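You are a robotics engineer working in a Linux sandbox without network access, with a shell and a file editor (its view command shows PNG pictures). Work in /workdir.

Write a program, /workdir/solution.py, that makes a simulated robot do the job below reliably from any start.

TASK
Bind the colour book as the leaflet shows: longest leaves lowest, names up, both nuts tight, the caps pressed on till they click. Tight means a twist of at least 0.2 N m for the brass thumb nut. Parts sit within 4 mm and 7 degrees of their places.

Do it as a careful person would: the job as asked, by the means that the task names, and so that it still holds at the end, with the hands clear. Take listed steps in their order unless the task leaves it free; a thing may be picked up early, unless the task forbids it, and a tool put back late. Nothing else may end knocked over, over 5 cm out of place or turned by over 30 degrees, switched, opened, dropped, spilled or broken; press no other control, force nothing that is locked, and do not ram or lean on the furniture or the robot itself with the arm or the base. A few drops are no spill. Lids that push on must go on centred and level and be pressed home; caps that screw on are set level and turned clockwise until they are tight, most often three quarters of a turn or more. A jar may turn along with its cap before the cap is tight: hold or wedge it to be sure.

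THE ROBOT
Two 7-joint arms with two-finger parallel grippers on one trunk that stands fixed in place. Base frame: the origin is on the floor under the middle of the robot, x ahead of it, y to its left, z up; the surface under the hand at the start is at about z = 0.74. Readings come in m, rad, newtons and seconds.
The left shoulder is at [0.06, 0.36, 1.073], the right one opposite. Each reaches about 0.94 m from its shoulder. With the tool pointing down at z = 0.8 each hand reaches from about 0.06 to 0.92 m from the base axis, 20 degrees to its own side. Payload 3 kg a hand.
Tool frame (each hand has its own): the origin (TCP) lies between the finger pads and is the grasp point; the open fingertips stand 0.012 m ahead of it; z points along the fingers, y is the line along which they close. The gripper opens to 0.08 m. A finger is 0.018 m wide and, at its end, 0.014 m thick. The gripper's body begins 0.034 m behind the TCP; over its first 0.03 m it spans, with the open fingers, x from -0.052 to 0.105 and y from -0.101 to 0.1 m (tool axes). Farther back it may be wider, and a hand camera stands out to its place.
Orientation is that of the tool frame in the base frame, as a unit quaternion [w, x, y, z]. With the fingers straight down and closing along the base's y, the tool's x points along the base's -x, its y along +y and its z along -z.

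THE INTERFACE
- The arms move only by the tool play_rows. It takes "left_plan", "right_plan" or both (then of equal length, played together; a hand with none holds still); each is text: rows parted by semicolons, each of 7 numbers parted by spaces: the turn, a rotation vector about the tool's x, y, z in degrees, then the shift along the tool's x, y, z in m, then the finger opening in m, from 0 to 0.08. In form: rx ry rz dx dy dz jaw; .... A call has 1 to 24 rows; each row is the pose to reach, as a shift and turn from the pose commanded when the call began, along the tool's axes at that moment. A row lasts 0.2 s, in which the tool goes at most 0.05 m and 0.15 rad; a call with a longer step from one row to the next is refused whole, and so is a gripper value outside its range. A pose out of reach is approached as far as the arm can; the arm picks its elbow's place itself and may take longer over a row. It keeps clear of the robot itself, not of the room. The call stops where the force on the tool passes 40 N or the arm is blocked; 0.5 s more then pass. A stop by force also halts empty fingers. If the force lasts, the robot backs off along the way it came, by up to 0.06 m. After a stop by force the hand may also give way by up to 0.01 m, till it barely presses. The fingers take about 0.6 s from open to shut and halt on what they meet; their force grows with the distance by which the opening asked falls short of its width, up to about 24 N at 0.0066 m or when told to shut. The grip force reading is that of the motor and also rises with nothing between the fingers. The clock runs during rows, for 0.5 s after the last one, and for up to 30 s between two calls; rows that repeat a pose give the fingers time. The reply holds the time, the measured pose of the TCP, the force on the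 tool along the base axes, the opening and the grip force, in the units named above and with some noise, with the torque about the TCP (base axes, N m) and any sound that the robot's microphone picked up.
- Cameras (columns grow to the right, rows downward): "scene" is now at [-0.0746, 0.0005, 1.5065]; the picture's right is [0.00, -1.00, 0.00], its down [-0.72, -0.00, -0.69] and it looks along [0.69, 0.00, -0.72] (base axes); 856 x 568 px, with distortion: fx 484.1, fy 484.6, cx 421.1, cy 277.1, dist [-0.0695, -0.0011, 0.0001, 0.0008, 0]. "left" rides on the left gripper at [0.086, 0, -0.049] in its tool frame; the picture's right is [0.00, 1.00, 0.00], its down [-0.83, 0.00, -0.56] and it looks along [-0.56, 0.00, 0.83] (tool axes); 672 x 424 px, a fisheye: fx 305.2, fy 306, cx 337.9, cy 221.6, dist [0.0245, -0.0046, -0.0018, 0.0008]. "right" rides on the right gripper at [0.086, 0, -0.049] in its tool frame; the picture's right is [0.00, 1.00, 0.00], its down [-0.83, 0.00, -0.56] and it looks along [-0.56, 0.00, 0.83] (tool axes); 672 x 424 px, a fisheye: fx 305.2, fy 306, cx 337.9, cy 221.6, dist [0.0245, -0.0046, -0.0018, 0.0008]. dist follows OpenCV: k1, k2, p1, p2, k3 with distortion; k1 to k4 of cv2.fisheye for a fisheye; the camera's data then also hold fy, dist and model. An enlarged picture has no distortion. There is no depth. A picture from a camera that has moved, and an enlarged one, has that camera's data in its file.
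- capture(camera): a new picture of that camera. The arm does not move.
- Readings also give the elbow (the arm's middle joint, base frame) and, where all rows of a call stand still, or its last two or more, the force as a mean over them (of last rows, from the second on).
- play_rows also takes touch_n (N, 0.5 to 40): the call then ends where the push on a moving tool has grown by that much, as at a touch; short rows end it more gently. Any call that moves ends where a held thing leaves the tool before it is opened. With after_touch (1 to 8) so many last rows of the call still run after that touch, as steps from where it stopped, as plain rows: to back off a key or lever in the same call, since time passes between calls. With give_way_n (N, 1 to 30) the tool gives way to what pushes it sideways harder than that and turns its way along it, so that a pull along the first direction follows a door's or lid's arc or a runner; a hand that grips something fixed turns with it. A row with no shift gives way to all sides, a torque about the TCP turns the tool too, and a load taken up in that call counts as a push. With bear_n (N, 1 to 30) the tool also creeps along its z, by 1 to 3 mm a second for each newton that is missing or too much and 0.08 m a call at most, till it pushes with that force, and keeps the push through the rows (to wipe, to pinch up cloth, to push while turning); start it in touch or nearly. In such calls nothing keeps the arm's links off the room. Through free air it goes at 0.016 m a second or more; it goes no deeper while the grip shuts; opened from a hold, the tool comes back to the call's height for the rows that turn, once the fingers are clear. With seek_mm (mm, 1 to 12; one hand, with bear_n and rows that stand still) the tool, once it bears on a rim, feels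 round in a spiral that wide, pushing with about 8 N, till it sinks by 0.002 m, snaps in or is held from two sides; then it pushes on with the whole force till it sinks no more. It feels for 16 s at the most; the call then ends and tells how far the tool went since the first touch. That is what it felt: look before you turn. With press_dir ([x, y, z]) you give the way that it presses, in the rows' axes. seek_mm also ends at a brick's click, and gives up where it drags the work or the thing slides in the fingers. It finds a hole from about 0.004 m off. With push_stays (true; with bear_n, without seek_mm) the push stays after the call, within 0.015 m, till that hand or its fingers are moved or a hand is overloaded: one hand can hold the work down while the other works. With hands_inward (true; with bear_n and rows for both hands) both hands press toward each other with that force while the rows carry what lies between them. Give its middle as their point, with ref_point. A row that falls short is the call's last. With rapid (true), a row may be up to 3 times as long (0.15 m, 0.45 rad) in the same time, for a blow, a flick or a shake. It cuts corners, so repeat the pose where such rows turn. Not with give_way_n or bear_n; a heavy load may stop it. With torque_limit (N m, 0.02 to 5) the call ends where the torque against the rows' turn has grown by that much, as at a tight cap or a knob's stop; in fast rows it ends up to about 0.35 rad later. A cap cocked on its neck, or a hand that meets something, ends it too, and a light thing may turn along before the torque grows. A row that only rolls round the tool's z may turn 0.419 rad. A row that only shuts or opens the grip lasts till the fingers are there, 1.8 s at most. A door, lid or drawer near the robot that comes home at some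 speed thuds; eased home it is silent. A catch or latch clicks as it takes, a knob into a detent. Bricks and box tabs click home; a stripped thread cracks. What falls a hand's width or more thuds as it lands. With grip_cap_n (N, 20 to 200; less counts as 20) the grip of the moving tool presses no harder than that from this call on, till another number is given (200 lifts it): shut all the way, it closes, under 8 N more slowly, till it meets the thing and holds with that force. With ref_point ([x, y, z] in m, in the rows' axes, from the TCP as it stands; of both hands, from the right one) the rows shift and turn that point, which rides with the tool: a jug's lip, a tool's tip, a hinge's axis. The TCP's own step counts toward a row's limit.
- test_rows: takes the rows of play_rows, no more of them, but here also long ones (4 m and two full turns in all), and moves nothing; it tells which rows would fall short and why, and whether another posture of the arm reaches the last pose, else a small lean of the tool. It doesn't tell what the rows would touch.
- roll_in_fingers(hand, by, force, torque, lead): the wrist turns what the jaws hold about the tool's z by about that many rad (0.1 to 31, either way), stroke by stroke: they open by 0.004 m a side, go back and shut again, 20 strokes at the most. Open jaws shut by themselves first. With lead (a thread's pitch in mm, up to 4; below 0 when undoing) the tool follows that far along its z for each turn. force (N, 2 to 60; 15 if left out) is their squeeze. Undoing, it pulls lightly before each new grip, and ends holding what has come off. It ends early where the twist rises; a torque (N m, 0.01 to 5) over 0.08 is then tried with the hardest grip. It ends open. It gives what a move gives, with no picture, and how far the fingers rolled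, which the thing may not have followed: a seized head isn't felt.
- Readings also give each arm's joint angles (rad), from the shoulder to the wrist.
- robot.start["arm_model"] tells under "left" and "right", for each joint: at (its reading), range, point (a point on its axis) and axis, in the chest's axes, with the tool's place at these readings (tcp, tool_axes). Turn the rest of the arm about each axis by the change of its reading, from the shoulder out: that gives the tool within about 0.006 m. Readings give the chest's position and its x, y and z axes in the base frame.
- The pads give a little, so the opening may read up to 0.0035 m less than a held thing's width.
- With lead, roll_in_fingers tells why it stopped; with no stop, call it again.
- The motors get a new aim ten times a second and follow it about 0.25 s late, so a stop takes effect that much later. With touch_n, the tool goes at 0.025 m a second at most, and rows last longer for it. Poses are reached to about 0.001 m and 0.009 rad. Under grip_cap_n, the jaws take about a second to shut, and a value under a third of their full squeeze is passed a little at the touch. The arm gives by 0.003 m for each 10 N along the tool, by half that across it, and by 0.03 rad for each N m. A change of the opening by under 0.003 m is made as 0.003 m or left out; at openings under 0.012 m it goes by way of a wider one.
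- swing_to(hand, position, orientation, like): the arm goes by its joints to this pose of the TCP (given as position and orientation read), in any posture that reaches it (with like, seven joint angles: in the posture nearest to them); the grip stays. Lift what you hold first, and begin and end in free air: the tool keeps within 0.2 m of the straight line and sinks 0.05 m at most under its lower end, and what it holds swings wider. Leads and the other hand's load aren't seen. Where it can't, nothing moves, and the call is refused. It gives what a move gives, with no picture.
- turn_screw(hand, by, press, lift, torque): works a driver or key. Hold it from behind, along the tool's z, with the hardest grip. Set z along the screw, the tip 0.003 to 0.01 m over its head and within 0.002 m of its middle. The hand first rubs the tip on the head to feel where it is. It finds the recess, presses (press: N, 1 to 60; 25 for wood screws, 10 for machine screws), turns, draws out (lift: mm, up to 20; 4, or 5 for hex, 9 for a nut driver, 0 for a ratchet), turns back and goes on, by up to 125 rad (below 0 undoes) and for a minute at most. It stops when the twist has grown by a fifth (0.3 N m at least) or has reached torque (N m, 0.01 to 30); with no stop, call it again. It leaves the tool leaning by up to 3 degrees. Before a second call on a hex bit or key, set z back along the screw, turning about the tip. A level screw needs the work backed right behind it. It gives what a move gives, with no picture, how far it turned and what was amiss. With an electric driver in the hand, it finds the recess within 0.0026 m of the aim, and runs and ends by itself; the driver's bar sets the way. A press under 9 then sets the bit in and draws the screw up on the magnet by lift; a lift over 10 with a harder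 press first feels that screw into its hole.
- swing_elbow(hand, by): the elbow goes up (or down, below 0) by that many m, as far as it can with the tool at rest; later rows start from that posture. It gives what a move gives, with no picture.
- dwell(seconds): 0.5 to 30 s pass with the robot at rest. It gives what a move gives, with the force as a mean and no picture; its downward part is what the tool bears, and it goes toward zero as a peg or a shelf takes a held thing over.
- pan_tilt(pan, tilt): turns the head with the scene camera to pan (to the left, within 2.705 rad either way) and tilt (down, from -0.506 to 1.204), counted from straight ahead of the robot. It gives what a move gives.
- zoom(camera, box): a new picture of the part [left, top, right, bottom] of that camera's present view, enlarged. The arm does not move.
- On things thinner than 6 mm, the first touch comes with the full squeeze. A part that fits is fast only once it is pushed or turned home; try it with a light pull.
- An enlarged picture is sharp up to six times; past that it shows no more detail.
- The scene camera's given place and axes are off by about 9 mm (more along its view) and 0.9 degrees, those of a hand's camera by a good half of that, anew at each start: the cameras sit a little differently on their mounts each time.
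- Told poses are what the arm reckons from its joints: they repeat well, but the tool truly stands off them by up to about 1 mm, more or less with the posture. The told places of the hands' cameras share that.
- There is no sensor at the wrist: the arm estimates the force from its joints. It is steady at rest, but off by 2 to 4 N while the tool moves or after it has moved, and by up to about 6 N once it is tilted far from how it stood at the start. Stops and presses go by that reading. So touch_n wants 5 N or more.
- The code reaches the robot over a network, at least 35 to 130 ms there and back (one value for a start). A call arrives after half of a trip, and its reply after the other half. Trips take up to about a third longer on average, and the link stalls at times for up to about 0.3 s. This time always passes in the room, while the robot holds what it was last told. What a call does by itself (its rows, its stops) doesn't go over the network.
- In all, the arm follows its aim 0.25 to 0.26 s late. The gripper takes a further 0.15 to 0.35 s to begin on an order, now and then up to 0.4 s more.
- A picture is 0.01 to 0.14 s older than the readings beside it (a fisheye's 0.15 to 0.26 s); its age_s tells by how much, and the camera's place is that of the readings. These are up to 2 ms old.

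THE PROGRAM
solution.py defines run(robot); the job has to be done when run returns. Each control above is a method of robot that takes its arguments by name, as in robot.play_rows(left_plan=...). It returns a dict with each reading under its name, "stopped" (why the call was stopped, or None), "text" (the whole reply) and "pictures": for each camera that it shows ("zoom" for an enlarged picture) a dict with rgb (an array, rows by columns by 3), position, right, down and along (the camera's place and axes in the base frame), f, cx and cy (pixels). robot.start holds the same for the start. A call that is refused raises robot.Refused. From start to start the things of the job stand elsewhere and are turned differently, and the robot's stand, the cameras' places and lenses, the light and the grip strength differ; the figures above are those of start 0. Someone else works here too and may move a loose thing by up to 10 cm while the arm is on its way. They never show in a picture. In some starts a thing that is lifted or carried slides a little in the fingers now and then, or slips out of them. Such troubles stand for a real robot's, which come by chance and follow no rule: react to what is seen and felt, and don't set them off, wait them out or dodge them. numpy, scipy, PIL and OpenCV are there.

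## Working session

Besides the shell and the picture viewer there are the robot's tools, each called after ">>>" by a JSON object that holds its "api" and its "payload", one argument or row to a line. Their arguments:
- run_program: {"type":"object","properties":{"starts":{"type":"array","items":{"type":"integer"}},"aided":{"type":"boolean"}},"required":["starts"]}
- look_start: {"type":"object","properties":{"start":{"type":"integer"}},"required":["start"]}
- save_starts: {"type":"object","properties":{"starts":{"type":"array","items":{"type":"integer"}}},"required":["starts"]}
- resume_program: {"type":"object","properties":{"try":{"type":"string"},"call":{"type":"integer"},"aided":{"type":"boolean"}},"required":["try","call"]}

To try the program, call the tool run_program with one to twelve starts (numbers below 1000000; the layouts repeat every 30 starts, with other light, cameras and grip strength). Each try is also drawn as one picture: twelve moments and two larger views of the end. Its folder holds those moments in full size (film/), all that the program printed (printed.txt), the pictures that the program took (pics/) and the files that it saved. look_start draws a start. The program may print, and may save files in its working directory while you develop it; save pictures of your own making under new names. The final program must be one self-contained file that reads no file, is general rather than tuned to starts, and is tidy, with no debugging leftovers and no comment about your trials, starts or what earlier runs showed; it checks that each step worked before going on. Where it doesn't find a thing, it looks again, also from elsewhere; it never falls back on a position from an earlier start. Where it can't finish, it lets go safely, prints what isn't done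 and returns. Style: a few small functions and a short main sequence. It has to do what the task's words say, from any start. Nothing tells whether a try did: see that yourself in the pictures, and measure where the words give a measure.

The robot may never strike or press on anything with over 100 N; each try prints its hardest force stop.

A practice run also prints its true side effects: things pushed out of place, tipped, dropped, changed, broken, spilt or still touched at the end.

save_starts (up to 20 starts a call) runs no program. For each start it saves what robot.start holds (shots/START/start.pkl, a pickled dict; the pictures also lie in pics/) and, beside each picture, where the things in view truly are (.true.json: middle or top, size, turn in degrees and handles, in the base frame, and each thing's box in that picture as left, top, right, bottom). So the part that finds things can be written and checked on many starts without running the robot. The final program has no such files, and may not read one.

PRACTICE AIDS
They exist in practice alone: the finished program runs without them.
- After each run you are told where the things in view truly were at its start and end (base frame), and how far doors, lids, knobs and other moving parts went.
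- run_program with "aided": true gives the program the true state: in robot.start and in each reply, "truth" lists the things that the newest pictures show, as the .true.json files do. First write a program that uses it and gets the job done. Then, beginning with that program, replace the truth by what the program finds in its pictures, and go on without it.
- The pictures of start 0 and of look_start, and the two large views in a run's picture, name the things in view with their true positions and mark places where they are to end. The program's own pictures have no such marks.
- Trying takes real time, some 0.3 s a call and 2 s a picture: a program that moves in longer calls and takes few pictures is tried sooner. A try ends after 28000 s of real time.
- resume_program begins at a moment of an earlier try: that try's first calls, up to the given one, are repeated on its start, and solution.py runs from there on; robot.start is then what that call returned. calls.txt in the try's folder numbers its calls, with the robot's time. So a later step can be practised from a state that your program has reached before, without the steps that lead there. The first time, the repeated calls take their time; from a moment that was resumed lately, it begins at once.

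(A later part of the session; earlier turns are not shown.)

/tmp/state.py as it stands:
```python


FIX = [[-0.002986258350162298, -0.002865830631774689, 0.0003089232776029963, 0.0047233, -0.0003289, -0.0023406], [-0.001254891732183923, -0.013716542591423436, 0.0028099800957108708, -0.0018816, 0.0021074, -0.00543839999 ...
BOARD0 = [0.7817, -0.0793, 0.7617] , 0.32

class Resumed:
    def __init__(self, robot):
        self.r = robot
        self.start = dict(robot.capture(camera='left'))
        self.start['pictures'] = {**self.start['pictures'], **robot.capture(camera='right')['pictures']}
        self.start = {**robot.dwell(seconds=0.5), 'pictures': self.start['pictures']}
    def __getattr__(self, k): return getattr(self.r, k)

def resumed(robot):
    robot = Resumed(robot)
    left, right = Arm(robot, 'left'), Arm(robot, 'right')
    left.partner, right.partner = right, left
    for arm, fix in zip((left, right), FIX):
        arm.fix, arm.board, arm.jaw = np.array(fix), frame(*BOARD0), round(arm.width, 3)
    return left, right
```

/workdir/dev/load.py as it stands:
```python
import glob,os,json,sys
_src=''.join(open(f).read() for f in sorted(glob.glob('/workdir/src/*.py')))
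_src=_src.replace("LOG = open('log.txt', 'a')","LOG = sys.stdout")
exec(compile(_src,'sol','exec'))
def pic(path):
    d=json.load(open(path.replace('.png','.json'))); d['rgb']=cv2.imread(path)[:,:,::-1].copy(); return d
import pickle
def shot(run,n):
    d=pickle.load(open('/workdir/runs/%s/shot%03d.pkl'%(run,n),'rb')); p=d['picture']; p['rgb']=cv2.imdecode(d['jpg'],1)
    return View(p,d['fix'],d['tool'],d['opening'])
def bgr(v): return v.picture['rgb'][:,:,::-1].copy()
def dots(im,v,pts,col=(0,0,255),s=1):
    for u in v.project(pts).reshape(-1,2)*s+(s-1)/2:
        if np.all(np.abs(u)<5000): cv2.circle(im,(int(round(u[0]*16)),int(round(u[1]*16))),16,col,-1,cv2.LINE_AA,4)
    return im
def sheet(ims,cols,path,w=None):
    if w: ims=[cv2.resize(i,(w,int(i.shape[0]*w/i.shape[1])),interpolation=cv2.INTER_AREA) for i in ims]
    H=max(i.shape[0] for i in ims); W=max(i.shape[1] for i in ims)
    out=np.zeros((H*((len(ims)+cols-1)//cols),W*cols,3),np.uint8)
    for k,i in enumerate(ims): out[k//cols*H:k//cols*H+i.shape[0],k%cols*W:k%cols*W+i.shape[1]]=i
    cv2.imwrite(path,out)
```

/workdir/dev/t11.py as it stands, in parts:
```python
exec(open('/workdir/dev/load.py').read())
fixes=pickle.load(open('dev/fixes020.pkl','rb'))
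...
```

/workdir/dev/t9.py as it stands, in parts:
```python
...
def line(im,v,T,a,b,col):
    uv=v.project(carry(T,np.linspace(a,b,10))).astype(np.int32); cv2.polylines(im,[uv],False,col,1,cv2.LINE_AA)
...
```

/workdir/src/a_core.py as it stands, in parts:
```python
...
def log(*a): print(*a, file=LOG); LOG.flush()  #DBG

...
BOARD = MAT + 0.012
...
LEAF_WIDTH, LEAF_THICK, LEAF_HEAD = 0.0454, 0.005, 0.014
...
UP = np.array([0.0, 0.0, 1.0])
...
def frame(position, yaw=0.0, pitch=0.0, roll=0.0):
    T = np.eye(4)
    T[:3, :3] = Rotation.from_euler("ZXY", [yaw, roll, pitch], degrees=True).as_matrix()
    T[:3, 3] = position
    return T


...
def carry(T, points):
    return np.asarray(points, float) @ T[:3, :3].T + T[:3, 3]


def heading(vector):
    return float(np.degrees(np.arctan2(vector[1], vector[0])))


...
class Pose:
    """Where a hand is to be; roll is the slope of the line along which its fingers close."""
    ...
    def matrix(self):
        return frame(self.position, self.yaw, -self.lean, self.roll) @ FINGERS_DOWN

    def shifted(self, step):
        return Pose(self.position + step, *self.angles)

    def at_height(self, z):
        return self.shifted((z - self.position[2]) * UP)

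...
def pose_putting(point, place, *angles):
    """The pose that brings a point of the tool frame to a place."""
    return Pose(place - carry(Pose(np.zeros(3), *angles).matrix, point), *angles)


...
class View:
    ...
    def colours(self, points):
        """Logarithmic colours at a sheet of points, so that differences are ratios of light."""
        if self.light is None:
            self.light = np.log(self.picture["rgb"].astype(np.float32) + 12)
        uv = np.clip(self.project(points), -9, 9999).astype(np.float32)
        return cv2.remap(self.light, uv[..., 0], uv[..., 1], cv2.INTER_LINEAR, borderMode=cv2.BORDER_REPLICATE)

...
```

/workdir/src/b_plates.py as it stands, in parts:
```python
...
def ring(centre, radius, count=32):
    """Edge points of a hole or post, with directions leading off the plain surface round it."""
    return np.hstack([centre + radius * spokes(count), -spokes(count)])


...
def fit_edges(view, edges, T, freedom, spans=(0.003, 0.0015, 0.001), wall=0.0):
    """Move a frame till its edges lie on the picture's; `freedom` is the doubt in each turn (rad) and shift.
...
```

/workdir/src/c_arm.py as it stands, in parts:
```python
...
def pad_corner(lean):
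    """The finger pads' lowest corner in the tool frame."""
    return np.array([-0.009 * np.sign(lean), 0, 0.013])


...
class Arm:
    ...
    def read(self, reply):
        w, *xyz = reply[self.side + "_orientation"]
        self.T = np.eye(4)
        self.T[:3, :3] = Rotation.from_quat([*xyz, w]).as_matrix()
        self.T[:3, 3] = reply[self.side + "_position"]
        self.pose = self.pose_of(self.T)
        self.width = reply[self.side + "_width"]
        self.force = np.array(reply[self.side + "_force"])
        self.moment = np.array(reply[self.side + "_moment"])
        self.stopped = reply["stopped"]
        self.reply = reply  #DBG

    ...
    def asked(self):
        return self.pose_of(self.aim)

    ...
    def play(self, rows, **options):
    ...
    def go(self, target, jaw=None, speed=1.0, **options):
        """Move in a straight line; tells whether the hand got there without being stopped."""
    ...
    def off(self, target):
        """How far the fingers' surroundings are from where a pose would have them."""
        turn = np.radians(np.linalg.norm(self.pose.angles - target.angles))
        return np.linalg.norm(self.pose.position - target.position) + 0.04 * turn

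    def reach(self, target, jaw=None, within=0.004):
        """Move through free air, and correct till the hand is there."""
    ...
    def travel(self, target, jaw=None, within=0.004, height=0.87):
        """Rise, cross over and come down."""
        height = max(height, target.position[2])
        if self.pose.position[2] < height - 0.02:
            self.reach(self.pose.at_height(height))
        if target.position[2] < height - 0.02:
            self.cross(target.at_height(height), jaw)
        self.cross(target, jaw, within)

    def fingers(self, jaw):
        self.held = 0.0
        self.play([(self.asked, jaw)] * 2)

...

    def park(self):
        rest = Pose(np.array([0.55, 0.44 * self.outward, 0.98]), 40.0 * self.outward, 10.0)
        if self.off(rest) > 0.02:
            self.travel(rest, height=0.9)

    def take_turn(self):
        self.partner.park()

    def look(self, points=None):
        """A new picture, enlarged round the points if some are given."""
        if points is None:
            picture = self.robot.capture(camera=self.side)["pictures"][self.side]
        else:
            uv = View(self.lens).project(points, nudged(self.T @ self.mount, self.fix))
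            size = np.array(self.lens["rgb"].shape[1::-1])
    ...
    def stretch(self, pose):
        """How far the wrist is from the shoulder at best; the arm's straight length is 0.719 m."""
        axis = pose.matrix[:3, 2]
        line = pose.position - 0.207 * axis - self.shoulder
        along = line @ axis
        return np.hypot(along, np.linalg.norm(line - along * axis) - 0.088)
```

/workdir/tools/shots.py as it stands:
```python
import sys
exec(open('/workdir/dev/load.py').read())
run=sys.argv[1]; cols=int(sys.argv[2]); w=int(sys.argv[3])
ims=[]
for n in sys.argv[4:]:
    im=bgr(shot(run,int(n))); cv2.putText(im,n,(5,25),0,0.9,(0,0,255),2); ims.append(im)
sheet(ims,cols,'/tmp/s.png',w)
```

```bash
cd /workdir && python3 - <<'E'
s=open('src/c_arm.py').read()
s=s.replace('''        self.stopped = reply["stopped"]
''','''        self.joints = reply[self.side + "_joint angles"]
        self.stopped = reply["stopped"]
''')
old=s[s.index("    def park(self)"):s.index("    def take_turn")]
new='''    def park(self):
        """Stand aside, and unwind the shoulder if the elbow has wandered round it."""
        rest = Pose(np.array([0.62, 0.46 * self.outward, 0.98]), 40.0 * self.outward, 10.0)
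        if self.off(rest) > 0.02:
            self.go(self.pose.at_height(max(self.pose.position[2], 0.93)))
            self.go(rest)
        if abs(self.joints[2]) > 0.4:
            x, y, z, w = Rotation.from_matrix(rest.matrix[:3, :3]).as_quat()
            self.read(self.robot.swing_to(hand=self.side, position=rest.position.tolist(), orientation=[w, x, y, z],
                                          like=[0.15 * self.outward, 0.2, 0.0, 2.1, 0.0, 0.8, -2.2]))
            log('   swing', self.pose.position, self.pose.angles, self.joints, self.reply['clock'], self.stopped)  #DBG
        self.aim = self.T

'''
s=s.replace(old,new)
s=s.replace('''        height = max(height, target.position[2])
        if self.pose''','''        if abs(self.joints[2]) > 1.5:
            self.park()
        height = max(height, target.position[2])
        if self.pose''')
open('src/c_arm.py','w').write(s)
E
tail -1 runs/022_start4/calls.txt
cat > dev/m7.py <<'E'


def run(robot):
    left, right = resumed(robot)
    arm = right
    box = 0.02 * np.vstack([np.eye(3), -np.eye(3)])
    nut = np.array([0.7822, -0.128, 0.8185])
    arm.travel(Pose(nut + [0, 0, .03], -90, 0), jaw=0.034); arm.look(nut + box)
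    arm.go(Pose(nut + [0, 0, .0075], -90, 0), touch_n=8); arm.look(nut + box)
    arm.go(Pose(nut + [0, 0, .0075], -90, 0))
    for k in range(12):
        arm.go(Pose(nut + [0, 0, .0075], -40, 0), 0.034)
        arm.fingers(0)
        rows = [(Pose(nut + [0, 0, .0075], y, 0), 0) for y in (-55, -75, -95, -115, -135, -140, -140)]
        arm.play(rows, torque_limit=0.3); log('      moment', arm.moment)
        stop = arm.stopped
        arm.fingers(0.034)
        if stop: break
        if k % 3 == 2:
            v = arm.look(nut + box)
            edges = np.vstack([ring(0.005 * UP, 0.0038), ring(0.005 * UP, 0.0127, 48) * [1, 1, 1, -1, -1, -1]])
            T, good = fit_edges(v, edges, frame(nut), (1e-4, 1e-4, 1e-4, 0.0003, 0.0003, 0.004), (0.002, 0.001, 0.0007)); log('nut', T[:3, 3], good.mean())
            nut[2] = T[2, 3]
E
tools/res.sh 018_start4 dev/m7.py
```

```text
346 517.1 s play_rows
```

>>> {"api": "resume_program", "payload": {
  "try": "022_start4",
  "call": 346
}}

```text
start 4: the program ran to its end; ended at 650 s after 64 calls; force stops 0; side effects: none; picture: runs/023_start4/film.png
truly, at the start (base frame, m): clay shade leaf middle [0.796, 0.272, 0.759], turned -90.0 degrees; sage shade leaf middle [0.653, 0.272, 0.759], turned -90.0 degrees; pine shade leaf middle [0.781, 0.198, 0.759], turned -90.0 degrees; mist shade leaf middle [0.638, 0.198, 0.759], turned -90.0 degrees; peach shade leaf middle [0.819, 0.124, 0.759], turned -90.0 degrees; brick shade leaf middle [0.675, 0.124, 0.759], turned -90.0 degrees; moss shade leaf middle [0.804, 0.05, 0.759], turned -90.0 degrees; amber shade leaf middle [0.661, 0.05, 0.759], turned -90.0 degrees; willow shade leaf middle [0.819, -0.21, 0.759], turned -90.0 degrees; ivy shade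 leaf middle [0.675, -0.21, 0.759], turned -90.0 degrees; rust shade leaf middle [0.781, -0.284, 0.759], turned -90.0 degrees; shell shade leaf middle [0.638, -0.284, 0.759], turned -90.0 degrees; fern shade leaf middle [0.796, -0.358, 0.759], turned -90.0 degrees; apricot shade leaf middle [0.653, -0.358, 0.759], turned -90.0 degrees; clamp bar middle [0.588, -0.08, 0.76], turned -90.0 degrees; brass thumb nut middle [0.78, -0.435, 0.756], turned 30.0 degrees
truly, at the end (base frame, m): clay shade leaf middle [0.733, -0.115, 0.773], turned -91.0 degrees; sage shade leaf middle [0.749, -0.043, 0.783], turned -91.0 degrees; pine shade leaf middle [0.719, -0.043, 0.763], turned -91.0 degrees; mist shade leaf middle [0.764, -0.044, 0.793], turned -91.0 degrees; peach shade leaf middle [0.755, -0.116, 0.788], turned -91.0 degrees; brick shade leaf middle [0.726, -0.115, 0.768], turned -91.0 degrees; moss shade leaf middle [0.742, -0.044, 0.778], turned -90.0 degrees; amber shade leaf middle [0.74, -0.115, 0.778], turned -91.0 degrees; willow shade leaf middle [0.757, -0.044, 0.788], turned -91.0 degrees; ivy shade leaf middle [0.727, -0.044, 0.768], turned -91.0 degrees; rust shade leaf middle [0.718, -0.115, 0.763], turned -91.0 degrees; shell shade leaf middle [0.763, -0.116, 0.793], turned -90.0 degrees; fern shade leaf middle [0.734, -0.044, 0.773], turned -91.0 degrees; apricot shade leaf middle [0.748, -0.116, 0.783], turned -91.0 degrees; clamp bar middle [0.783, -0.08, 0.799], turned -91.0 degrees; brass thumb nut middle [0.782, -0.128, 0.813], turned -71.0 degrees
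```

```bash
cd /workdir && head -14 runs/023_start4/log.txt | sed -E 's/ +/ /g' | cut -c1-170; grep -a -B1 -E "moment|^nut" runs/023_start4/log.txt | grep -v "^--\|shot" | sed -E 's/ j \[[^]]*\]//; s/ +/ /g; s/\{.*\}//' | paste - - | cut -c1-260 | head -20;  tail -1 runs/023_start4/calls.txt; python3 tools/shots.py 023_start4 3 400 1 2 3 4 5 6
```

```text
 r 5 err [ 0.1 -0.2 0.1] -0.0 0.0 at [ 0.7814 -0.1277 0.9301] -63 25 0.0 f [ 0.1 -0.4 0. ] w 0.0356 j [ 2.9 -1.5 -1.6 1.2 -1.9 1.8 -1.2] 520.0 
 r 12 err [0.3 0. 0.3] 0.1 0.0 at [ 0.6203 -0.46 0.9803] -40 10 -0.0 f [ 1.4 -1. 0.6] w 0.0356 j [ 1.7 -1.4 -1.4 2.1 -1.5 1.6 -1.8] 523.0 
 swing [ 0.6198 -0.46 0.9804] [-40.3059 9.8458 -0.1772] [-0.337, 0.113, 0.176, 2.22, -0.18, 0.668, -2.47] 528.0 None
 r 12 err [-1.3 1. 0.3] 0.2 0.1 at [ 0.7809 -0.127 0.8703] -90 0 0.2 f [ 0. -1.2 0.7] w 0.0356 j [ 0.2 0.9 0.2 1.2 -0.2 1. -1.2] 531.2 
 r 4 err [-0.9 1.1 0.5] 0.2 0.1 at [ 0.7813 -0.1269 0.849 ] -90 0 0.2 f [-0.8 0. 0.1] w 0.0356 j [ 0.2 0.9 0.2 1.2 -0.2 1. -1.2] 532.6 
 shot 1
 r 4 err [-0.3 0.9 -0.3] 0.2 0.1 at [ 0.7819 -0.1271 0.8257] -90 0 0.2 f [ 0.3 -0.2 -0.2] w 0.0356 j [ 0.2 1. 0.2 1.2 -0.2 1. -1.2] 534.5 {'touch_n': 8} 
 shot 2
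 r 4 err [-0.3 0.8 -0.2] 0.2 0.1 at [ 0.7819 -0.1272 0.8258] -90 0 0.2 f [ 0.5 -0.2 -0.2] w 0.0356 j [ 0.2 1. 0.2 1.2 -0.2 1. -1.2] 536.0 
 r 10 err [-0.5 0. -0.1] 0.1 0.1 at [ 0.7817 -0.128 0.8259] -40 0 0.3 f [ 0.8 0.3 -0.2] w 0.0356 j [ 0.1 1. 0.4 1.2 -0.4 1. -2. ] 538.6 
 r 2 err [-0.5 -0.1 -0.1] 0.1 0.1 at [ 0.7817 -0.1281 0.8259] -40 0 0.3 f [ 0.5 0.2 -0.6] w 0.0262 j [ 0.1 1. 0.4 1.2 -0.4 1. -2. ] 540.0 
 r 7 err [ 0. -0.1 -0.4] 0.4 -0.1 at [ 0.7822 -0.1281 0.8256] -140 0 0.1 f [0.5 0.6 1. ] w 0.0262 j [ 0.3 1. 0.1 1.2 -0.1 1. -0.4] 543.2 {'torque_limit': 0.3} 
 moment [0.01 0.05 0.07]
 r 2 err [-0.4 0.3 0.1] 0.4 -0.1 at [ 0.7818 -0.1277 0.8261] -140 0 0.1 f [-0.2 0.1 0.5] w 0.0343 j [ 0.3 1. 0.1 1.2 -0.1 1. -0.4] 545.1 
 r 7 err [ 0. -0.1 -0.4] 0.4 -0.1 at [ 0.7822 -0.1281 0.8256] -140 0 0.1 f [0.5 0.6 1. ] w 0.0262 543.2  	 moment [0.01 0.05 0.07]
 r 7 err [ 0. -0.4 0.2] -0.0 -0.2 at [ 0.7822 -0.1284 0.8262] -140 0 0.1 f [-0.6 -2.3 1.8] w 0.0259 553.7  	 moment [0.08 0.07 0.08]
 r 7 err [ 0. -0.2 0. ] 0.2 -0.0 at [ 0.7822 -0.1282 0.826 ] -140 0 0.3 f [-1.5 -3.2 1.3] w 0.0246 563.7  	 moment [-0.01 0. 0.06]
nut [ 0.7809 -0.1272 0.8181] 0.9875	 r 7 err [ 0. 0.2 -0.6] 0.2 0.0 at [ 0.7822 -0.1278 0.825 ] -140 0 0.1 f [ 0.2 -1.6 -0.6] w 0.0246 572.8  
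 moment [ 0.21 -0.08 0.08]	 r 7 err [-0.3 -0.3 0.1] -0.4 0.1 at [ 0.7819 -0.1283 0.8257] -140 0 -0.0 f [-1.1 -2.1 0.7] w 0.0246 581.6  
 moment [-0.15 0.09 0.09]	 r 7 err [ 0. 0.2 -0.1] 0.2 -0.0 at [ 0.7822 -0.1278 0.8255] -140 0 0.0 f [-0.3 -0.6 0.5] w 0.0246 590.6  
 moment [ 0.01 -0.13 0.11]	nut [ 0.7809 -0.1269 0.8176] 1.0
 r 7 err [-0.1 0.3 -0. ] -0.0 -0.0 at [ 0.7821 -0.1277 0.8251] -140 0 0.3 f [ 0.4 -0.7 0.7] w 0.0246 599.2  	 moment [0.07 0.14 0.01]
 r 7 err [-0.9 0. -0.2] 0.1 -0.1 at [ 0.7813 -0.128 0.8249] -140 0 0.0 f [-0.8 0.5 -1.2] w 0.0246 609.1  	 moment [-0.16 -0.13 0.02]
 r 7 err [ 0. -0.2 0.4] 0.1 -0.2 at [ 0.7822 -0.1282 0.8255] -140 0 0.2 f [ 0.5 -0.5 1.5] w 0.0246 619.1  	 moment [-0.07 0.04 -0.1 ]
nut [ 0.781 -0.1272 0.8169] 0.9875	 r 7 err [-0.3 -0.7 -0.2] 0.1 -0.4 at [ 0.7819 -0.1287 0.8242] -140 0 0.0 f [-0.6 -1.5 1.3] w 0.0246 627.9  
 moment [ 0.12 0.03 -0.02]	 r 7 err [ 0.1 -0.1 -0.4] 0.2 -0.1 at [ 0.7823 -0.1281 0.824 ] -140 0 0.1 f [-0.5 -0.4 -0.5] w 0.0246 638.7  
 moment [-0.01 0.01 0.04]	 r 7 err [ 0. 0.2 -0.1] 0.1 -0.3 at [ 0.7822 -0.1278 0.8243] -140 0 -0.0 f [ 0.2 -0.1 1. ] w 0.0246 648.2  
 moment [-0.09 -0.1 0.02]	nut [ 0.7809 -0.127 0.816 ] 1.0
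410 649.7 s zoom
```

View /tmp/s.png

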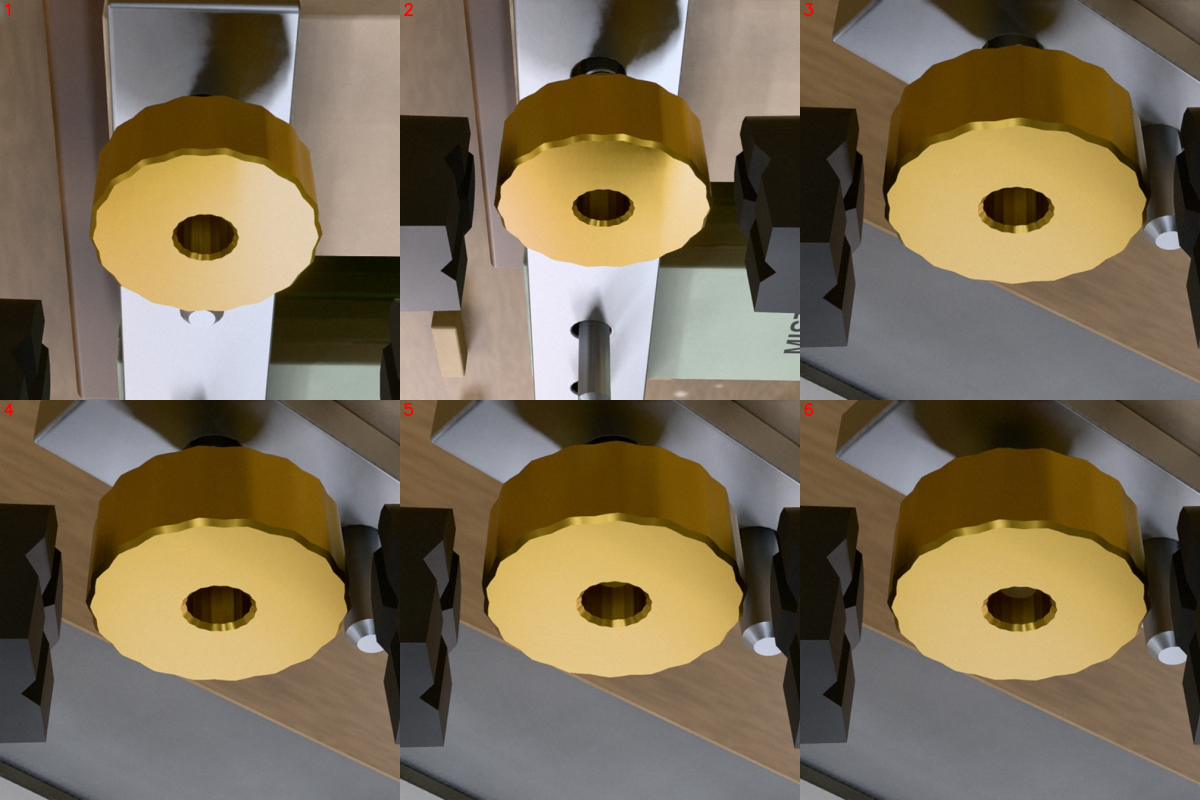

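```bash
cd /workdir
cat > dev/m7.py <<'E'


def run(robot):
    left, right = resumed(robot)
    arm = right
    box = 0.02 * np.vstack([np.eye(3), -np.eye(3)])
    nut = np.array([0.7822, -0.128, 0.8155])
    stops = 0
    for k in range(16):
        p = nut + [0, 0, .0075]
        y0 = arm.asked.yaw
        rows = [(arm.asked, 0.034)] + [(Pose(p, y, 0), 0.034) for y in np.linspace(y0, -40, 6)[1:]] + [(Pose(p, -40, 0), 0.034), (Pose(p, -40, 0), 0)]
        arm.play(rows); m0 = arm.moment
        rows = [(Pose(p, y, 0), 0) for y in (-55, -75, -95, -115, -135, -140, -140)]
        arm.play(rows, torque_limit=0.25); log('      moment', m0, arm.moment, arm.reply['right_gripper_force'], arm.reply['text'].split('head pan')[1][30:])
        nut[2] = max(nut[2] - 0.00028, 0.8125)
        if arm.stopped:
            log('dwell', robot.dwell(seconds=1)['right_moment']); arm.look(nut + box)
            stops += 1
            if stops == 3: break
    arm.fingers(0.034); log(arm.moment)
    arm.reach(arm.asked.shifted(0.03 * UP)); arm.look(nut + 2 * box)
E
tools/res.sh 018_start4 dev/m7.py
```

```text
(no output)
```

>>> {"api": "resume_program", "payload": {
  "try": "023_start4",
  "call": 410
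}}

```text
start 4: the program ran to its end; ended at 733 s after 42 calls; force stops 0; side effects: none; picture: runs/024_start4/film.png
truly, at the start (base frame, m): clay shade leaf middle [0.796, 0.272, 0.759], turned -90.0 degrees; sage shade leaf middle [0.653, 0.272, 0.759], turned -90.0 degrees; pine shade leaf middle [0.781, 0.198, 0.759], turned -90.0 degrees; mist shade leaf middle [0.638, 0.198, 0.759], turned -90.0 degrees; peach shade leaf middle [0.819, 0.124, 0.759], turned -90.0 degrees; brick shade leaf middle [0.675, 0.124, 0.759], turned -90.0 degrees; moss shade leaf middle [0.804, 0.05, 0.759], turned -90.0 degrees; amber shade leaf middle [0.661, 0.05, 0.759], turned -90.0 degrees; willow shade leaf middle [0.819, -0.21, 0.759], turned -90.0 degrees; ivy shade leaf middle [0.675, -0.21, 0.759], turned -90.0 degrees; rust shade leaf middle [0.781, -0.284, 0.759], turned -90.0 degrees; shell shade leaf middle [0.638, -0.284, 0.759], turned -90.0 degrees; fern shade leaf middle [0.796, -0.358, 0.759], turned -90.0 degrees; apricot shade leaf middle [0.653, -0.358, 0.759], turned -90.0 degrees; clamp bar middle [0.588, -0.08, 0.76], turned -90.0 degrees; brass thumb nut middle [0.78, -0.435, 0.756], turned 30.0 degrees
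truly, at the end (base frame, m): clay shade leaf middle [0.737, -0.102, 0.773], turned -107.0 degrees; sage shade leaf middle [0.773, -0.037, 0.783], turned -108.0 degrees; pine shade leaf middle [0.744, -0.028, 0.763], turned -108.0 degrees; mist shade leaf middle [0.786, -0.042, 0.793], turned -107.0 degrees; peach shade leaf middle [0.758, -0.109, 0.788], turned -107.0 degrees; brick shade leaf middle [0.73, -0.1, 0.768], turned -107.0 degrees; moss shade leaf middle [0.765, -0.036, 0.778], turned -107.0 degrees; amber shade leaf middle [0.744, -0.104, 0.778], turned -107.0 degrees; willow shade leaf middle [0.78, -0.04, 0.788], turned -107.0 degrees; ivy shade leaf middle [0.751, -0.031, 0.768], turned -108.0 degrees; rust shade leaf middle [0.723, -0.098, 0.763], turned -107.0 degrees; shell shade leaf middle [0.765, -0.112, 0.793], turned -106.0 degrees; fern shade leaf middle [0.758, -0.033, 0.773], turned -108.0 degrees; apricot shade leaf middle [0.752, -0.107, 0.783], turned -107.0 degrees; clamp bar middle [0.794, -0.083, 0.799], turned -107.0 degrees; brass thumb nut middle [0.781, -0.128, 0.81], turned -98.0 degrees
```

```bash
cd /workdir && cat runs/024_start4/log.txt | sed -E 's/ j \[[^]]*\]//; s/ +/ /g; s/\{.torq[^}]*\}//; s/err \[[^]]*\]//' | cut -c1-250 | tail -32;  tail -1 runs/024_start4/calls.txt
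```

```text
 moment [ 0.02 -0.08 0.19] [-0.18 -0.1 0. ] 26.6 
 r 8  0.0 -0.3 at [ 0.7822 -0.1271 0.8206] -40 0 0.0 f [-0.8 0.5 -0.4] w 0.0257 694.5 
 r 7  -0.3 -0.1 at [ 0.7826 -0.1279 0.8203] -140 0 -0.3 f [-0.5 1. 0.6] w 0.0246 696.5  
 moment [-0.02 0.08 0.05] [-0.16 -0.06 0.08] 26.9 
 r 8  -0.1 -0.3 at [ 0.7823 -0.1278 0.8209] -40 0 -0.1 f [-0.2 -0.8 1.1] w 0.0254 699.9 
 r 7  -0.4 0.0 at [ 0.7826 -0.1278 0.8206] -140 0 -0.3 f [-1.4 -0.9 -0.2] w 0.0246 701.9  
 moment [-0.01 -0.13 0.07] [ 0.08 -0.05 0.08] 27.0 
 r 8  -0.2 -0.3 at [ 0.7824 -0.1275 0.8195] -40 0 0.0 f [-0.4 1.1 0.6] w 0.0257 705.0 
 r 7  -0.2 -0.0 at [ 0.7828 -0.1275 0.8194] -140 0 -0.4 f [ 1.2 -0.8 0.4] w 0.0246 707.0  
 moment [-0.18 -0.26 0.13] [-0.05 -0.01 0.03] 27.1 
 r 8  -0.1 -0.4 at [ 0.7821 -0.128 0.8196] -40 0 0.4 f [ 0.5 -1.2 -0.2] w 0.0257 710.5 
 r 7  0.1 -0.1 at [ 0.7823 -0.1276 0.8193] -140 0 -0.3 f [-2.7 0.1 1.1] w 0.0246 713.0  
 moment [0.11 0. 0.18] [ 0.03 -0.1 0.26] 27.0 
 r 8  -0.3 -0.1 at [ 0.7824 -0.1275 0.82 ] -40 0 0.1 f [ 0.5 -0.3 0.9] w 0.0254 716.2 
 r 7  88.4 -0.3 at [ 0.7821 -0.1274 0.8199] -52 0 0.0 f [0.2 0.3 0. ] w 0.0246 717.2  stopped in row 3 (right hand): the torque grew by the amount asked; the commanded pose is now the measured one 
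 moment [ 0.01 0.12 -0.16] [ 0.16 -0.26 0.25] 26.6 in row 3 (right hand): the torque grew by the amount asked; the commanded pose is now the measured one
dwell [0.13, -0.18, 0.23]
 shot 1
 r 8  0.0 -0.3 at [ 0.7819 -0.1279 0.8203] -40 0 0.0 f [-1.1 -0.7 1.1] w 0.0257 721.9 
 r 7  65.1 -0.0 at [ 0.7826 -0.1271 0.8205] -75 0 -0.2 f [-0.4 1.7 0.6] w 0.0246 723.1  stopped in row 3 (right hand): the torque grew by the amount asked; the commanded pose is now the measured one 
 moment [ 0.11 -0.11 -0.11] [-0.05 -0.07 0.2 ] 26.9 in row 3 (right hand): the torque grew by the amount asked; the commanded pose is now the measured one
dwell [-0.02, 0.17, 0.08]
 shot 2
 r 8  0.1 0.1 at [ 0.7828 -0.13 0.8203] -40 0 0.3 f [ 2.3 -1.7 1. ] w 0.0257 727.9 
 r 7  96.4 -0.2 at [ 0.7813 -0.1283 0.8198] -44 0 0.2 f [-1.3 -0.2 0.7] w 0.0262 728.8  stopped in row 2 (right hand): the torque grew by the amount asked; the commanded pose is now the measured one 
 moment [0.07 0.01 0.04] [ 0.12 -0.27 0.11] 26.7 in row 2 (right hand): the torque grew by the amount asked; the commanded pose is now the measured one
dwell [0.09, -0.11, 0.1]
 shot 3
 r 2  -0.2 -0.1 at [ 0.782 -0.1295 0.82 ] -44 0 0.0 f [ 0.2 -0.4 0.7] w 0.034 731.9 
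[0.05 0.08 0.01]
 r 4  -0.2 -0.1 at [ 0.7822 -0.1295 0.8493] -44 0 0.0 f [ 0.2 0.7 -0.4] w 0.034 733.3 
 shot 4
452 733.4 s zoom
```

```bash
cd /workdir && grep -a moment runs/024_start4/log.txt | cut -c1-70; sed -n '411,452p' runs/024_start4/calls.txt | tr '\n' ';'; python3 tools/shots.py 024_start4 4 350 1 2 3 4
```

```text
      moment [ 0.06 -0.11  0.  ] [ 0.09 -0.2  -0.04] 26.8 
      moment [0.04 0.2  0.1 ] [0.19 0.03 0.1 ] 26.9 
      moment [-0.02  0.    0.07] [0.   0.11 0.01] 27.0 
      moment [-0.05 -0.16  0.1 ] [0.08 0.05 0.1 ] 26.3 
      moment [0.   0.   0.13] [-0.06  0.    0.14] 27.2 
      moment [ 0.06 -0.08  0.1 ] [-0.09 -0.06  0.07] 27.3 
      moment [0.1  0.07 0.15] [-0.05 -0.14  0.21] 26.9 
      moment [ 0.02 -0.08  0.19] [-0.18 -0.1   0.  ] 26.6 
      moment [-0.02  0.08  0.05] [-0.16 -0.06  0.08] 26.9 
      moment [-0.01 -0.13  0.07] [ 0.08 -0.05  0.08] 27.0 
      moment [-0.18 -0.26  0.13] [-0.05 -0.01  0.03] 27.1 
      moment [0.11 0.   0.18] [ 0.03 -0.1   0.26] 27.0 
      moment [ 0.01  0.12 -0.16] [ 0.16 -0.26  0.25] 26.6  in row 3 (r
      moment [ 0.11 -0.11 -0.11] [-0.05 -0.07  0.2 ] 26.9  in row 3 (r
      moment [0.07 0.01 0.04] [ 0.12 -0.27  0.11] 26.7  in row 2 (righ
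411 644.5 s capture;412 644.6 s capture;413 645.7 s dwell;414 648.6 s play_rows;415 651.7 s play_rows;416 655.7 s play_rows;417 658.1 s play_rows;418 661.2 s play_rows;419 663.9 s play_rows;420 668.1 s play_rows;421 670.1 s play_rows;422 673.5 s play_rows;423 675.5 s play_rows;424 678.9 s play_rows;425 680.9 s play_rows;426 684.1 s play_rows;427 686.1 s play_rows;428 689.3 s play_rows;429 691.3 s play_rows;430 694.5 s play_rows;431 696.5 s play_rows;432 699.9 s play_rows;433 701.9 s play_rows;434 705.0 s play_rows;435 707.0 s play_rows;436 710.5 s play_rows;437 713.0 s play_rows;438 716.2 s play_rows;439 717.2 s play_rows;440 718.8 s dwell;441 718.9 s zoom;442 721.9 s play_rows;443 723.1 s play_rows;444 724.7 s dwell;445 724.8 s zoom;446 727.9 s play_rows;447 728.8 s play_rows;448 730.4 s dwell;449 730.5 s zoom;450 731.9 s play_rows;451 733.3 s play_rows;452 733.4 s zoom;
```

View /tmp/s.png

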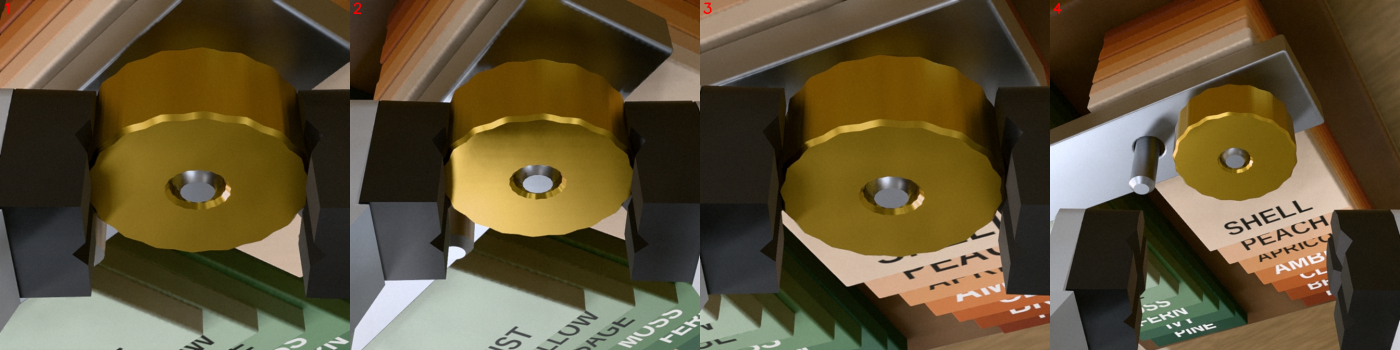

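```bash
cd /workdir
cat > /tmp/t.py <<'E'
exec(open('/workdir/dev/load.py').read())
ims=[]
for run,n,z in (('018_start4',9,BOARD),('021_start4',2,BOARD)):
    v=shot(run,n); b=np.array([.7822,-.08])
    x,y=np.meshgrid(np.arange(.12,-.26,-.0005),np.arange(.12,-.24,-.0005),indexing='ij'); P=np.stack([x+b[0],y+b[1],0*x+z],-1)
    im=(np.exp(v.colours(P))-12).clip(0,255).astype(np.uint8)[...,::-1].copy()
    for t in np.arange(-.24,.12,.02):
        r=int((.12-t)/.0005); cv2.line(im,(0,r),(12,r),(0,0,255),1); cv2.putText(im,'%d'%round(t*1e3),(14,r+4),0,.4,(0,255,255),1)
        cv2.line(im,(r,0),(r,12),(0,0,255),1); cv2.putText(im,'%d'%round(t*1e3),(r-12,24),0,.4,(0,255,255),1)
    ims.append(im)
sheet(ims,2,'/tmp/s.png')
E
python3 /tmp/t.py
```

```text
(no output)
```

View /tmp/s.png

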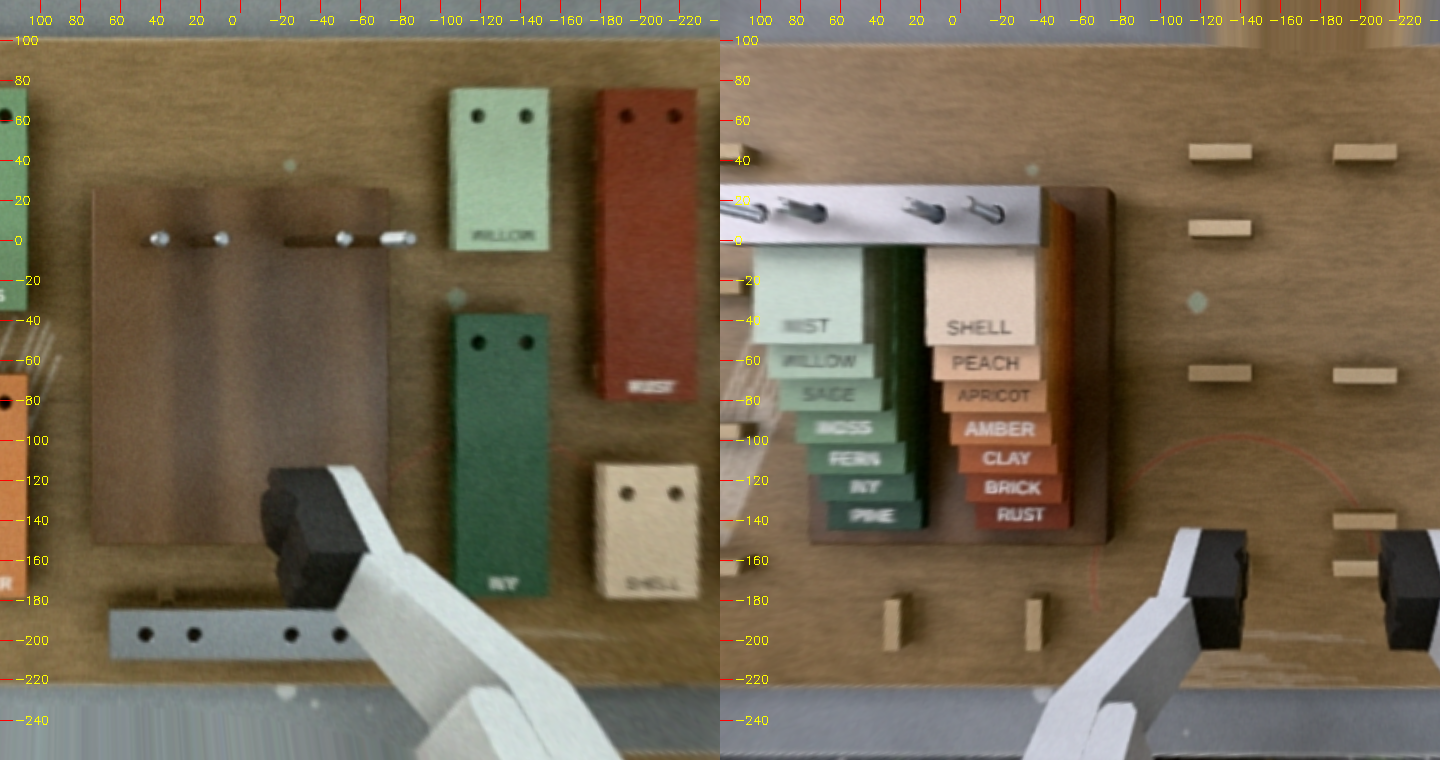

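```bash
cd /workdir; cat > /tmp/t.py <<'E'
exec(open('/workdir/dev/load.py').read())
import json
out=[]
for s in range(20):
    for f in glob.glob(f'shots/{s}/pics/*scene*.true.json'):
        d=json.load(open(f)); d=d if isinstance(d,list) else d.get('things',d)
        b=[t for t in d if t['name']=='clamp bar']
        if b: c=b[0].get('centre',b[0].get('middle')); out.append((s,round(c[0]+.195,3),round(c[1],2)))
print(out)
class A:
    shoulder=np.array([.06,-.36,1.073])
for bx,by in ((.783,-.08),(.783,.02),(.783,.12),(.833,-.08),(.833,.02),(.833,.07),(.833,.12)):
    row=[]
    for lean in (0,-10,-20,-30,-40,-48):
        ys=[y for y in range(-150,-29,2) if Arm.stretch(A,pose_putting(pad_corner(lean),np.array([bx,by-.048,.808]),y,lean))<.712]
        row.append(f'{lean}:[{min(ys)},{max(ys)}]' if ys else f'{lean}:-')
    print(bx,by,*row)
E
python3 /tmp/t.py
```

```text
[(0, 0.783, 0.02), (1, 0.783, -0.03), (2, 0.833, 0.07), (3, 0.783, -0.08), (4, 0.783, -0.08), (5, 0.783, 0.02), (6, 0.783, 0.02), (7, 0.783, -0.03), (8, 0.783, -0.03), (9, 0.783, 0.07), (10, 0.783, -0.03), (11, 0.783, 0.02), (12, 0.783, 0.02), (13, 0.783, 0.02), (14, 0.783, 0.02), (15, 0.783, -0.03), (16, 0.783, 0.02), (17, 0.783, 0.02), (18, 0.783, 0.12), (19, 0.783, 0.02)]
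0.783 -0.08 0:[-150,-30] -10:[-150,-30] -20:[-150,-40] -30:[-150,-56] -40:[-150,-64] -48:[-150,-68]
0.783 0.02 0:[-150,-30] -10:[-150,-62] -20:[-150,-66] -30:[-150,-70] -40:[-150,-72] -48:[-150,-74]
0.783 0.12 0:- -10:- -20:[-150,-108] -30:[-150,-92] -40:[-150,-86] -48:[-150,-86]
0.833 -0.08 0:- -10:[-150,-94] -20:[-150,-84] -30:[-150,-84] -40:[-150,-84] -48:[-150,-86]
0.833 0.02 0:- -10:- -20:[-150,-116] -30:[-150,-100] -40:[-150,-94] -48:[-150,-92]
0.833 0.07 0:- -10:- -20:- -30:[-150,-114] -40:[-150,-102] -48:[-150,-100]
0.833 0.12 0:- -10:- -20:- -30:- -40:[-150,-120] -48:[-150,-110]
```

```bash
cd /workdir
cat > dev/m7.py <<'E'


def run(robot):
    left, right = resumed(robot)
    arm = right
    box = 0.02 * np.vstack([np.eye(3), -np.eye(3)])
    nut = np.array([0.7822, -0.128, 0.8125])
    left.board = frame([.783, -.08, BOARD], -1)
    spot = carry(left.board, [-0.136, 0.040, LEAF_THICK])
    pose = pose_putting(pad_corner(50), spot, heading(nut - spot), 50)
    left.travel(pose.shifted(0.012 * UP), jaw=0.0)
    left.go(pose.shifted(-0.006 * UP), speed=0.15, touch_n=6)
    down = (left.aim[:3, :3].T @ -UP).round(4).tolist()
    left.play([(left.asked, 0.0)] * 6, bear_n=14, push_stays=True, press_dir=down); log(left.reply['text'][-300:])
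    robot.capture(camera='scene')
    stops = 0
    for k in range(6):
        p = nut + [0, 0, .0075]
        y0 = arm.asked.yaw
        rows = [(arm.asked, 0.034)] + [(Pose(p, y, 0), 0.034) for y in np.linspace(y0, -40, 6)[1:]] + [(Pose(p, -40, 0), 0.034), (Pose(p, -40, 0), 0)]
        arm.play(rows); m0 = arm.moment
        rows = [(Pose(p, y, 0), 0) for y in (-47, -54, -61, -68, -75, -82, -89, -96, -103, -110, -117, -124, -131, -138, -138)]
        arm.play(rows, torque_limit=0.45 if k < 4 else 2); log('      moment', m0, arm.moment, arm.reply['right_gripper_force'], arm.reply['left_force'], arm.reply['text'].split('head pan')[1][30:])
        log('dwell', [robot.dwell(seconds=0.5)['right_moment'][2] for _ in range(4)]); arm.look(nut + box)
        arm.fingers(0.034); log('free', [robot.dwell(seconds=0.5)['right_moment'][2] for _ in range(4)])
    arm.reach(arm.asked.shifted(0.03 * UP)); arm.look(nut + 2 * box)
    left.read(robot.dwell(seconds=0.5)); left.aim = left.T
    left.reach(left.pose.shifted(0.04 * UP)); left.park()
E
tools/res.sh 018_start4 dev/m7.py
```

```text
(no output)
```

>>> {"api": "resume_program", "payload": {
  "try": "024_start4",
  "call": 433
}}

```text
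start 4: the program crashed; ended at 707 s after 4 calls; force stops 0; side effects: book nut0 is still touched; picture: runs/025_start4/film.png
truly, at the start (base frame, m): clay shade leaf middle [0.796, 0.272, 0.759], turned -90.0 degrees; sage shade leaf middle [0.653, 0.272, 0.759], turned -90.0 degrees; pine shade leaf middle [0.781, 0.198, 0.759], turned -90.0 degrees; mist shade leaf middle [0.638, 0.198, 0.759], turned -90.0 degrees; peach shade leaf middle [0.819, 0.124, 0.759], turned -90.0 degrees; brick shade leaf middle [0.675, 0.124, 0.759], turned -90.0 degrees; moss shade leaf middle [0.804, 0.05, 0.759], turned -90.0 degrees; amber shade leaf middle [0.661, 0.05, 0.759], turned -90.0 degrees; willow shade leaf middle [0.819, -0.21, 0.759], turned -90.0 degrees; ivy shade leaf middle [0.675, -0.21, 0.759], turned -90.0 degrees; rust shade leaf middle [0.781, -0.284, 0.759], turned -90.0 degrees; shell shade leaf middle [0.638, -0.284, 0.759], turned -90.0 degrees; fern shade leaf middle [0.796, -0.358, 0.759], turned -90.0 degrees; apricot shade leaf middle [0.653, -0.358, 0.759], turned -90.0 degrees; clamp bar middle [0.588, -0.08, 0.76], turned -90.0 degrees; brass thumb nut middle [0.78, -0.435, 0.756], turned 30.0 degrees
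truly, at the end (base frame, m): clay shade leaf middle [0.734, -0.115, 0.773], turned -91.0 degrees; sage shade leaf middle [0.749, -0.043, 0.783], turned -91.0 degrees; pine shade leaf middle [0.719, -0.043, 0.763], turned -91.0 degrees; mist shade leaf middle [0.764, -0.043, 0.793], turned -90.0 degrees; peach shade leaf middle [0.756, -0.116, 0.788], turned -90.0 degrees; brick shade leaf middle [0.726, -0.115, 0.768], turned -91.0 degrees; moss shade leaf middle [0.742, -0.045, 0.778], turned -90.0 degrees; amber shade leaf middle [0.741, -0.115, 0.778], turned -91.0 degrees; willow shade leaf middle [0.757, -0.044, 0.788], turned -90.0 degrees; ivy shade leaf middle [0.727, -0.044, 0.768], turned -90.0 degrees; rust shade leaf middle [0.719, -0.115, 0.763], turned -90.0 degrees; shell shade leaf middle [0.763, -0.117, 0.793], turned -90.0 degrees; fern shade leaf middle [0.734, -0.044, 0.773], turned -91.0 degrees; apricot shade leaf middle [0.749, -0.116, 0.783], turned -91.0 degrees; clamp bar middle [0.783, -0.081, 0.799], turned -91.0 degrees; brass thumb nut middle [0.782, -0.128, 0.811], turned 108.0 degrees
Traceback (most recent call last):
  File "solution.py", line 1020, in run
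    left.travel(pose.shifted(0.012 * UP), jaw=0.0)
    ~~~~~~~~~~~^^^^^^^^^^^^^^^^^^^^^^^^^^^^^^^^^^^
  File "solution.py", line 568, in travel
    self.cross(target.at_height(height), jaw)
    ~~~~~~~~~~^^^^^^^^^^^^^^^^^^^^^^^^^^^^^^^
  File "solution.py", line 558, in cross
    self.reach(target, jaw, within)
    ~~~~~~~~~~^^^^^^^^^^^^^^^^^^^^^
  File "solution.py", line 546, in reach
    raise Trouble(f"the {self.side} hand does not get to {target.position.round(3)}")
<run_path>.Trouble: the left hand does not get to [ 0.644 -0.035  0.87 ]
```

```bash
cd /workdir && cat runs/025_start4/log.txt | grep -v "shot\|^right\|^left\|^chest\| r 8 \| r 2 " | sed -E 's/ j \[[^]]*\]//; s/ +/ /g; s/\{.torq[^}]*\}//; s/err \[[^]]*\]//' | cut -c1-200 | tail -42;  tail -1 runs/025_start4/calls.txt; ls runs/025_start4/pics
```

```text
 l 15  2.9 -1.7 at [ 0.6412 -0.0191 0.8739] -31 48 0.0 f [-0.3 0.4 -1.2] w 0.0 706.6 
437 706.6 s play_rows
491_left.json
491_left.png
492_right.json
492_right.png
```

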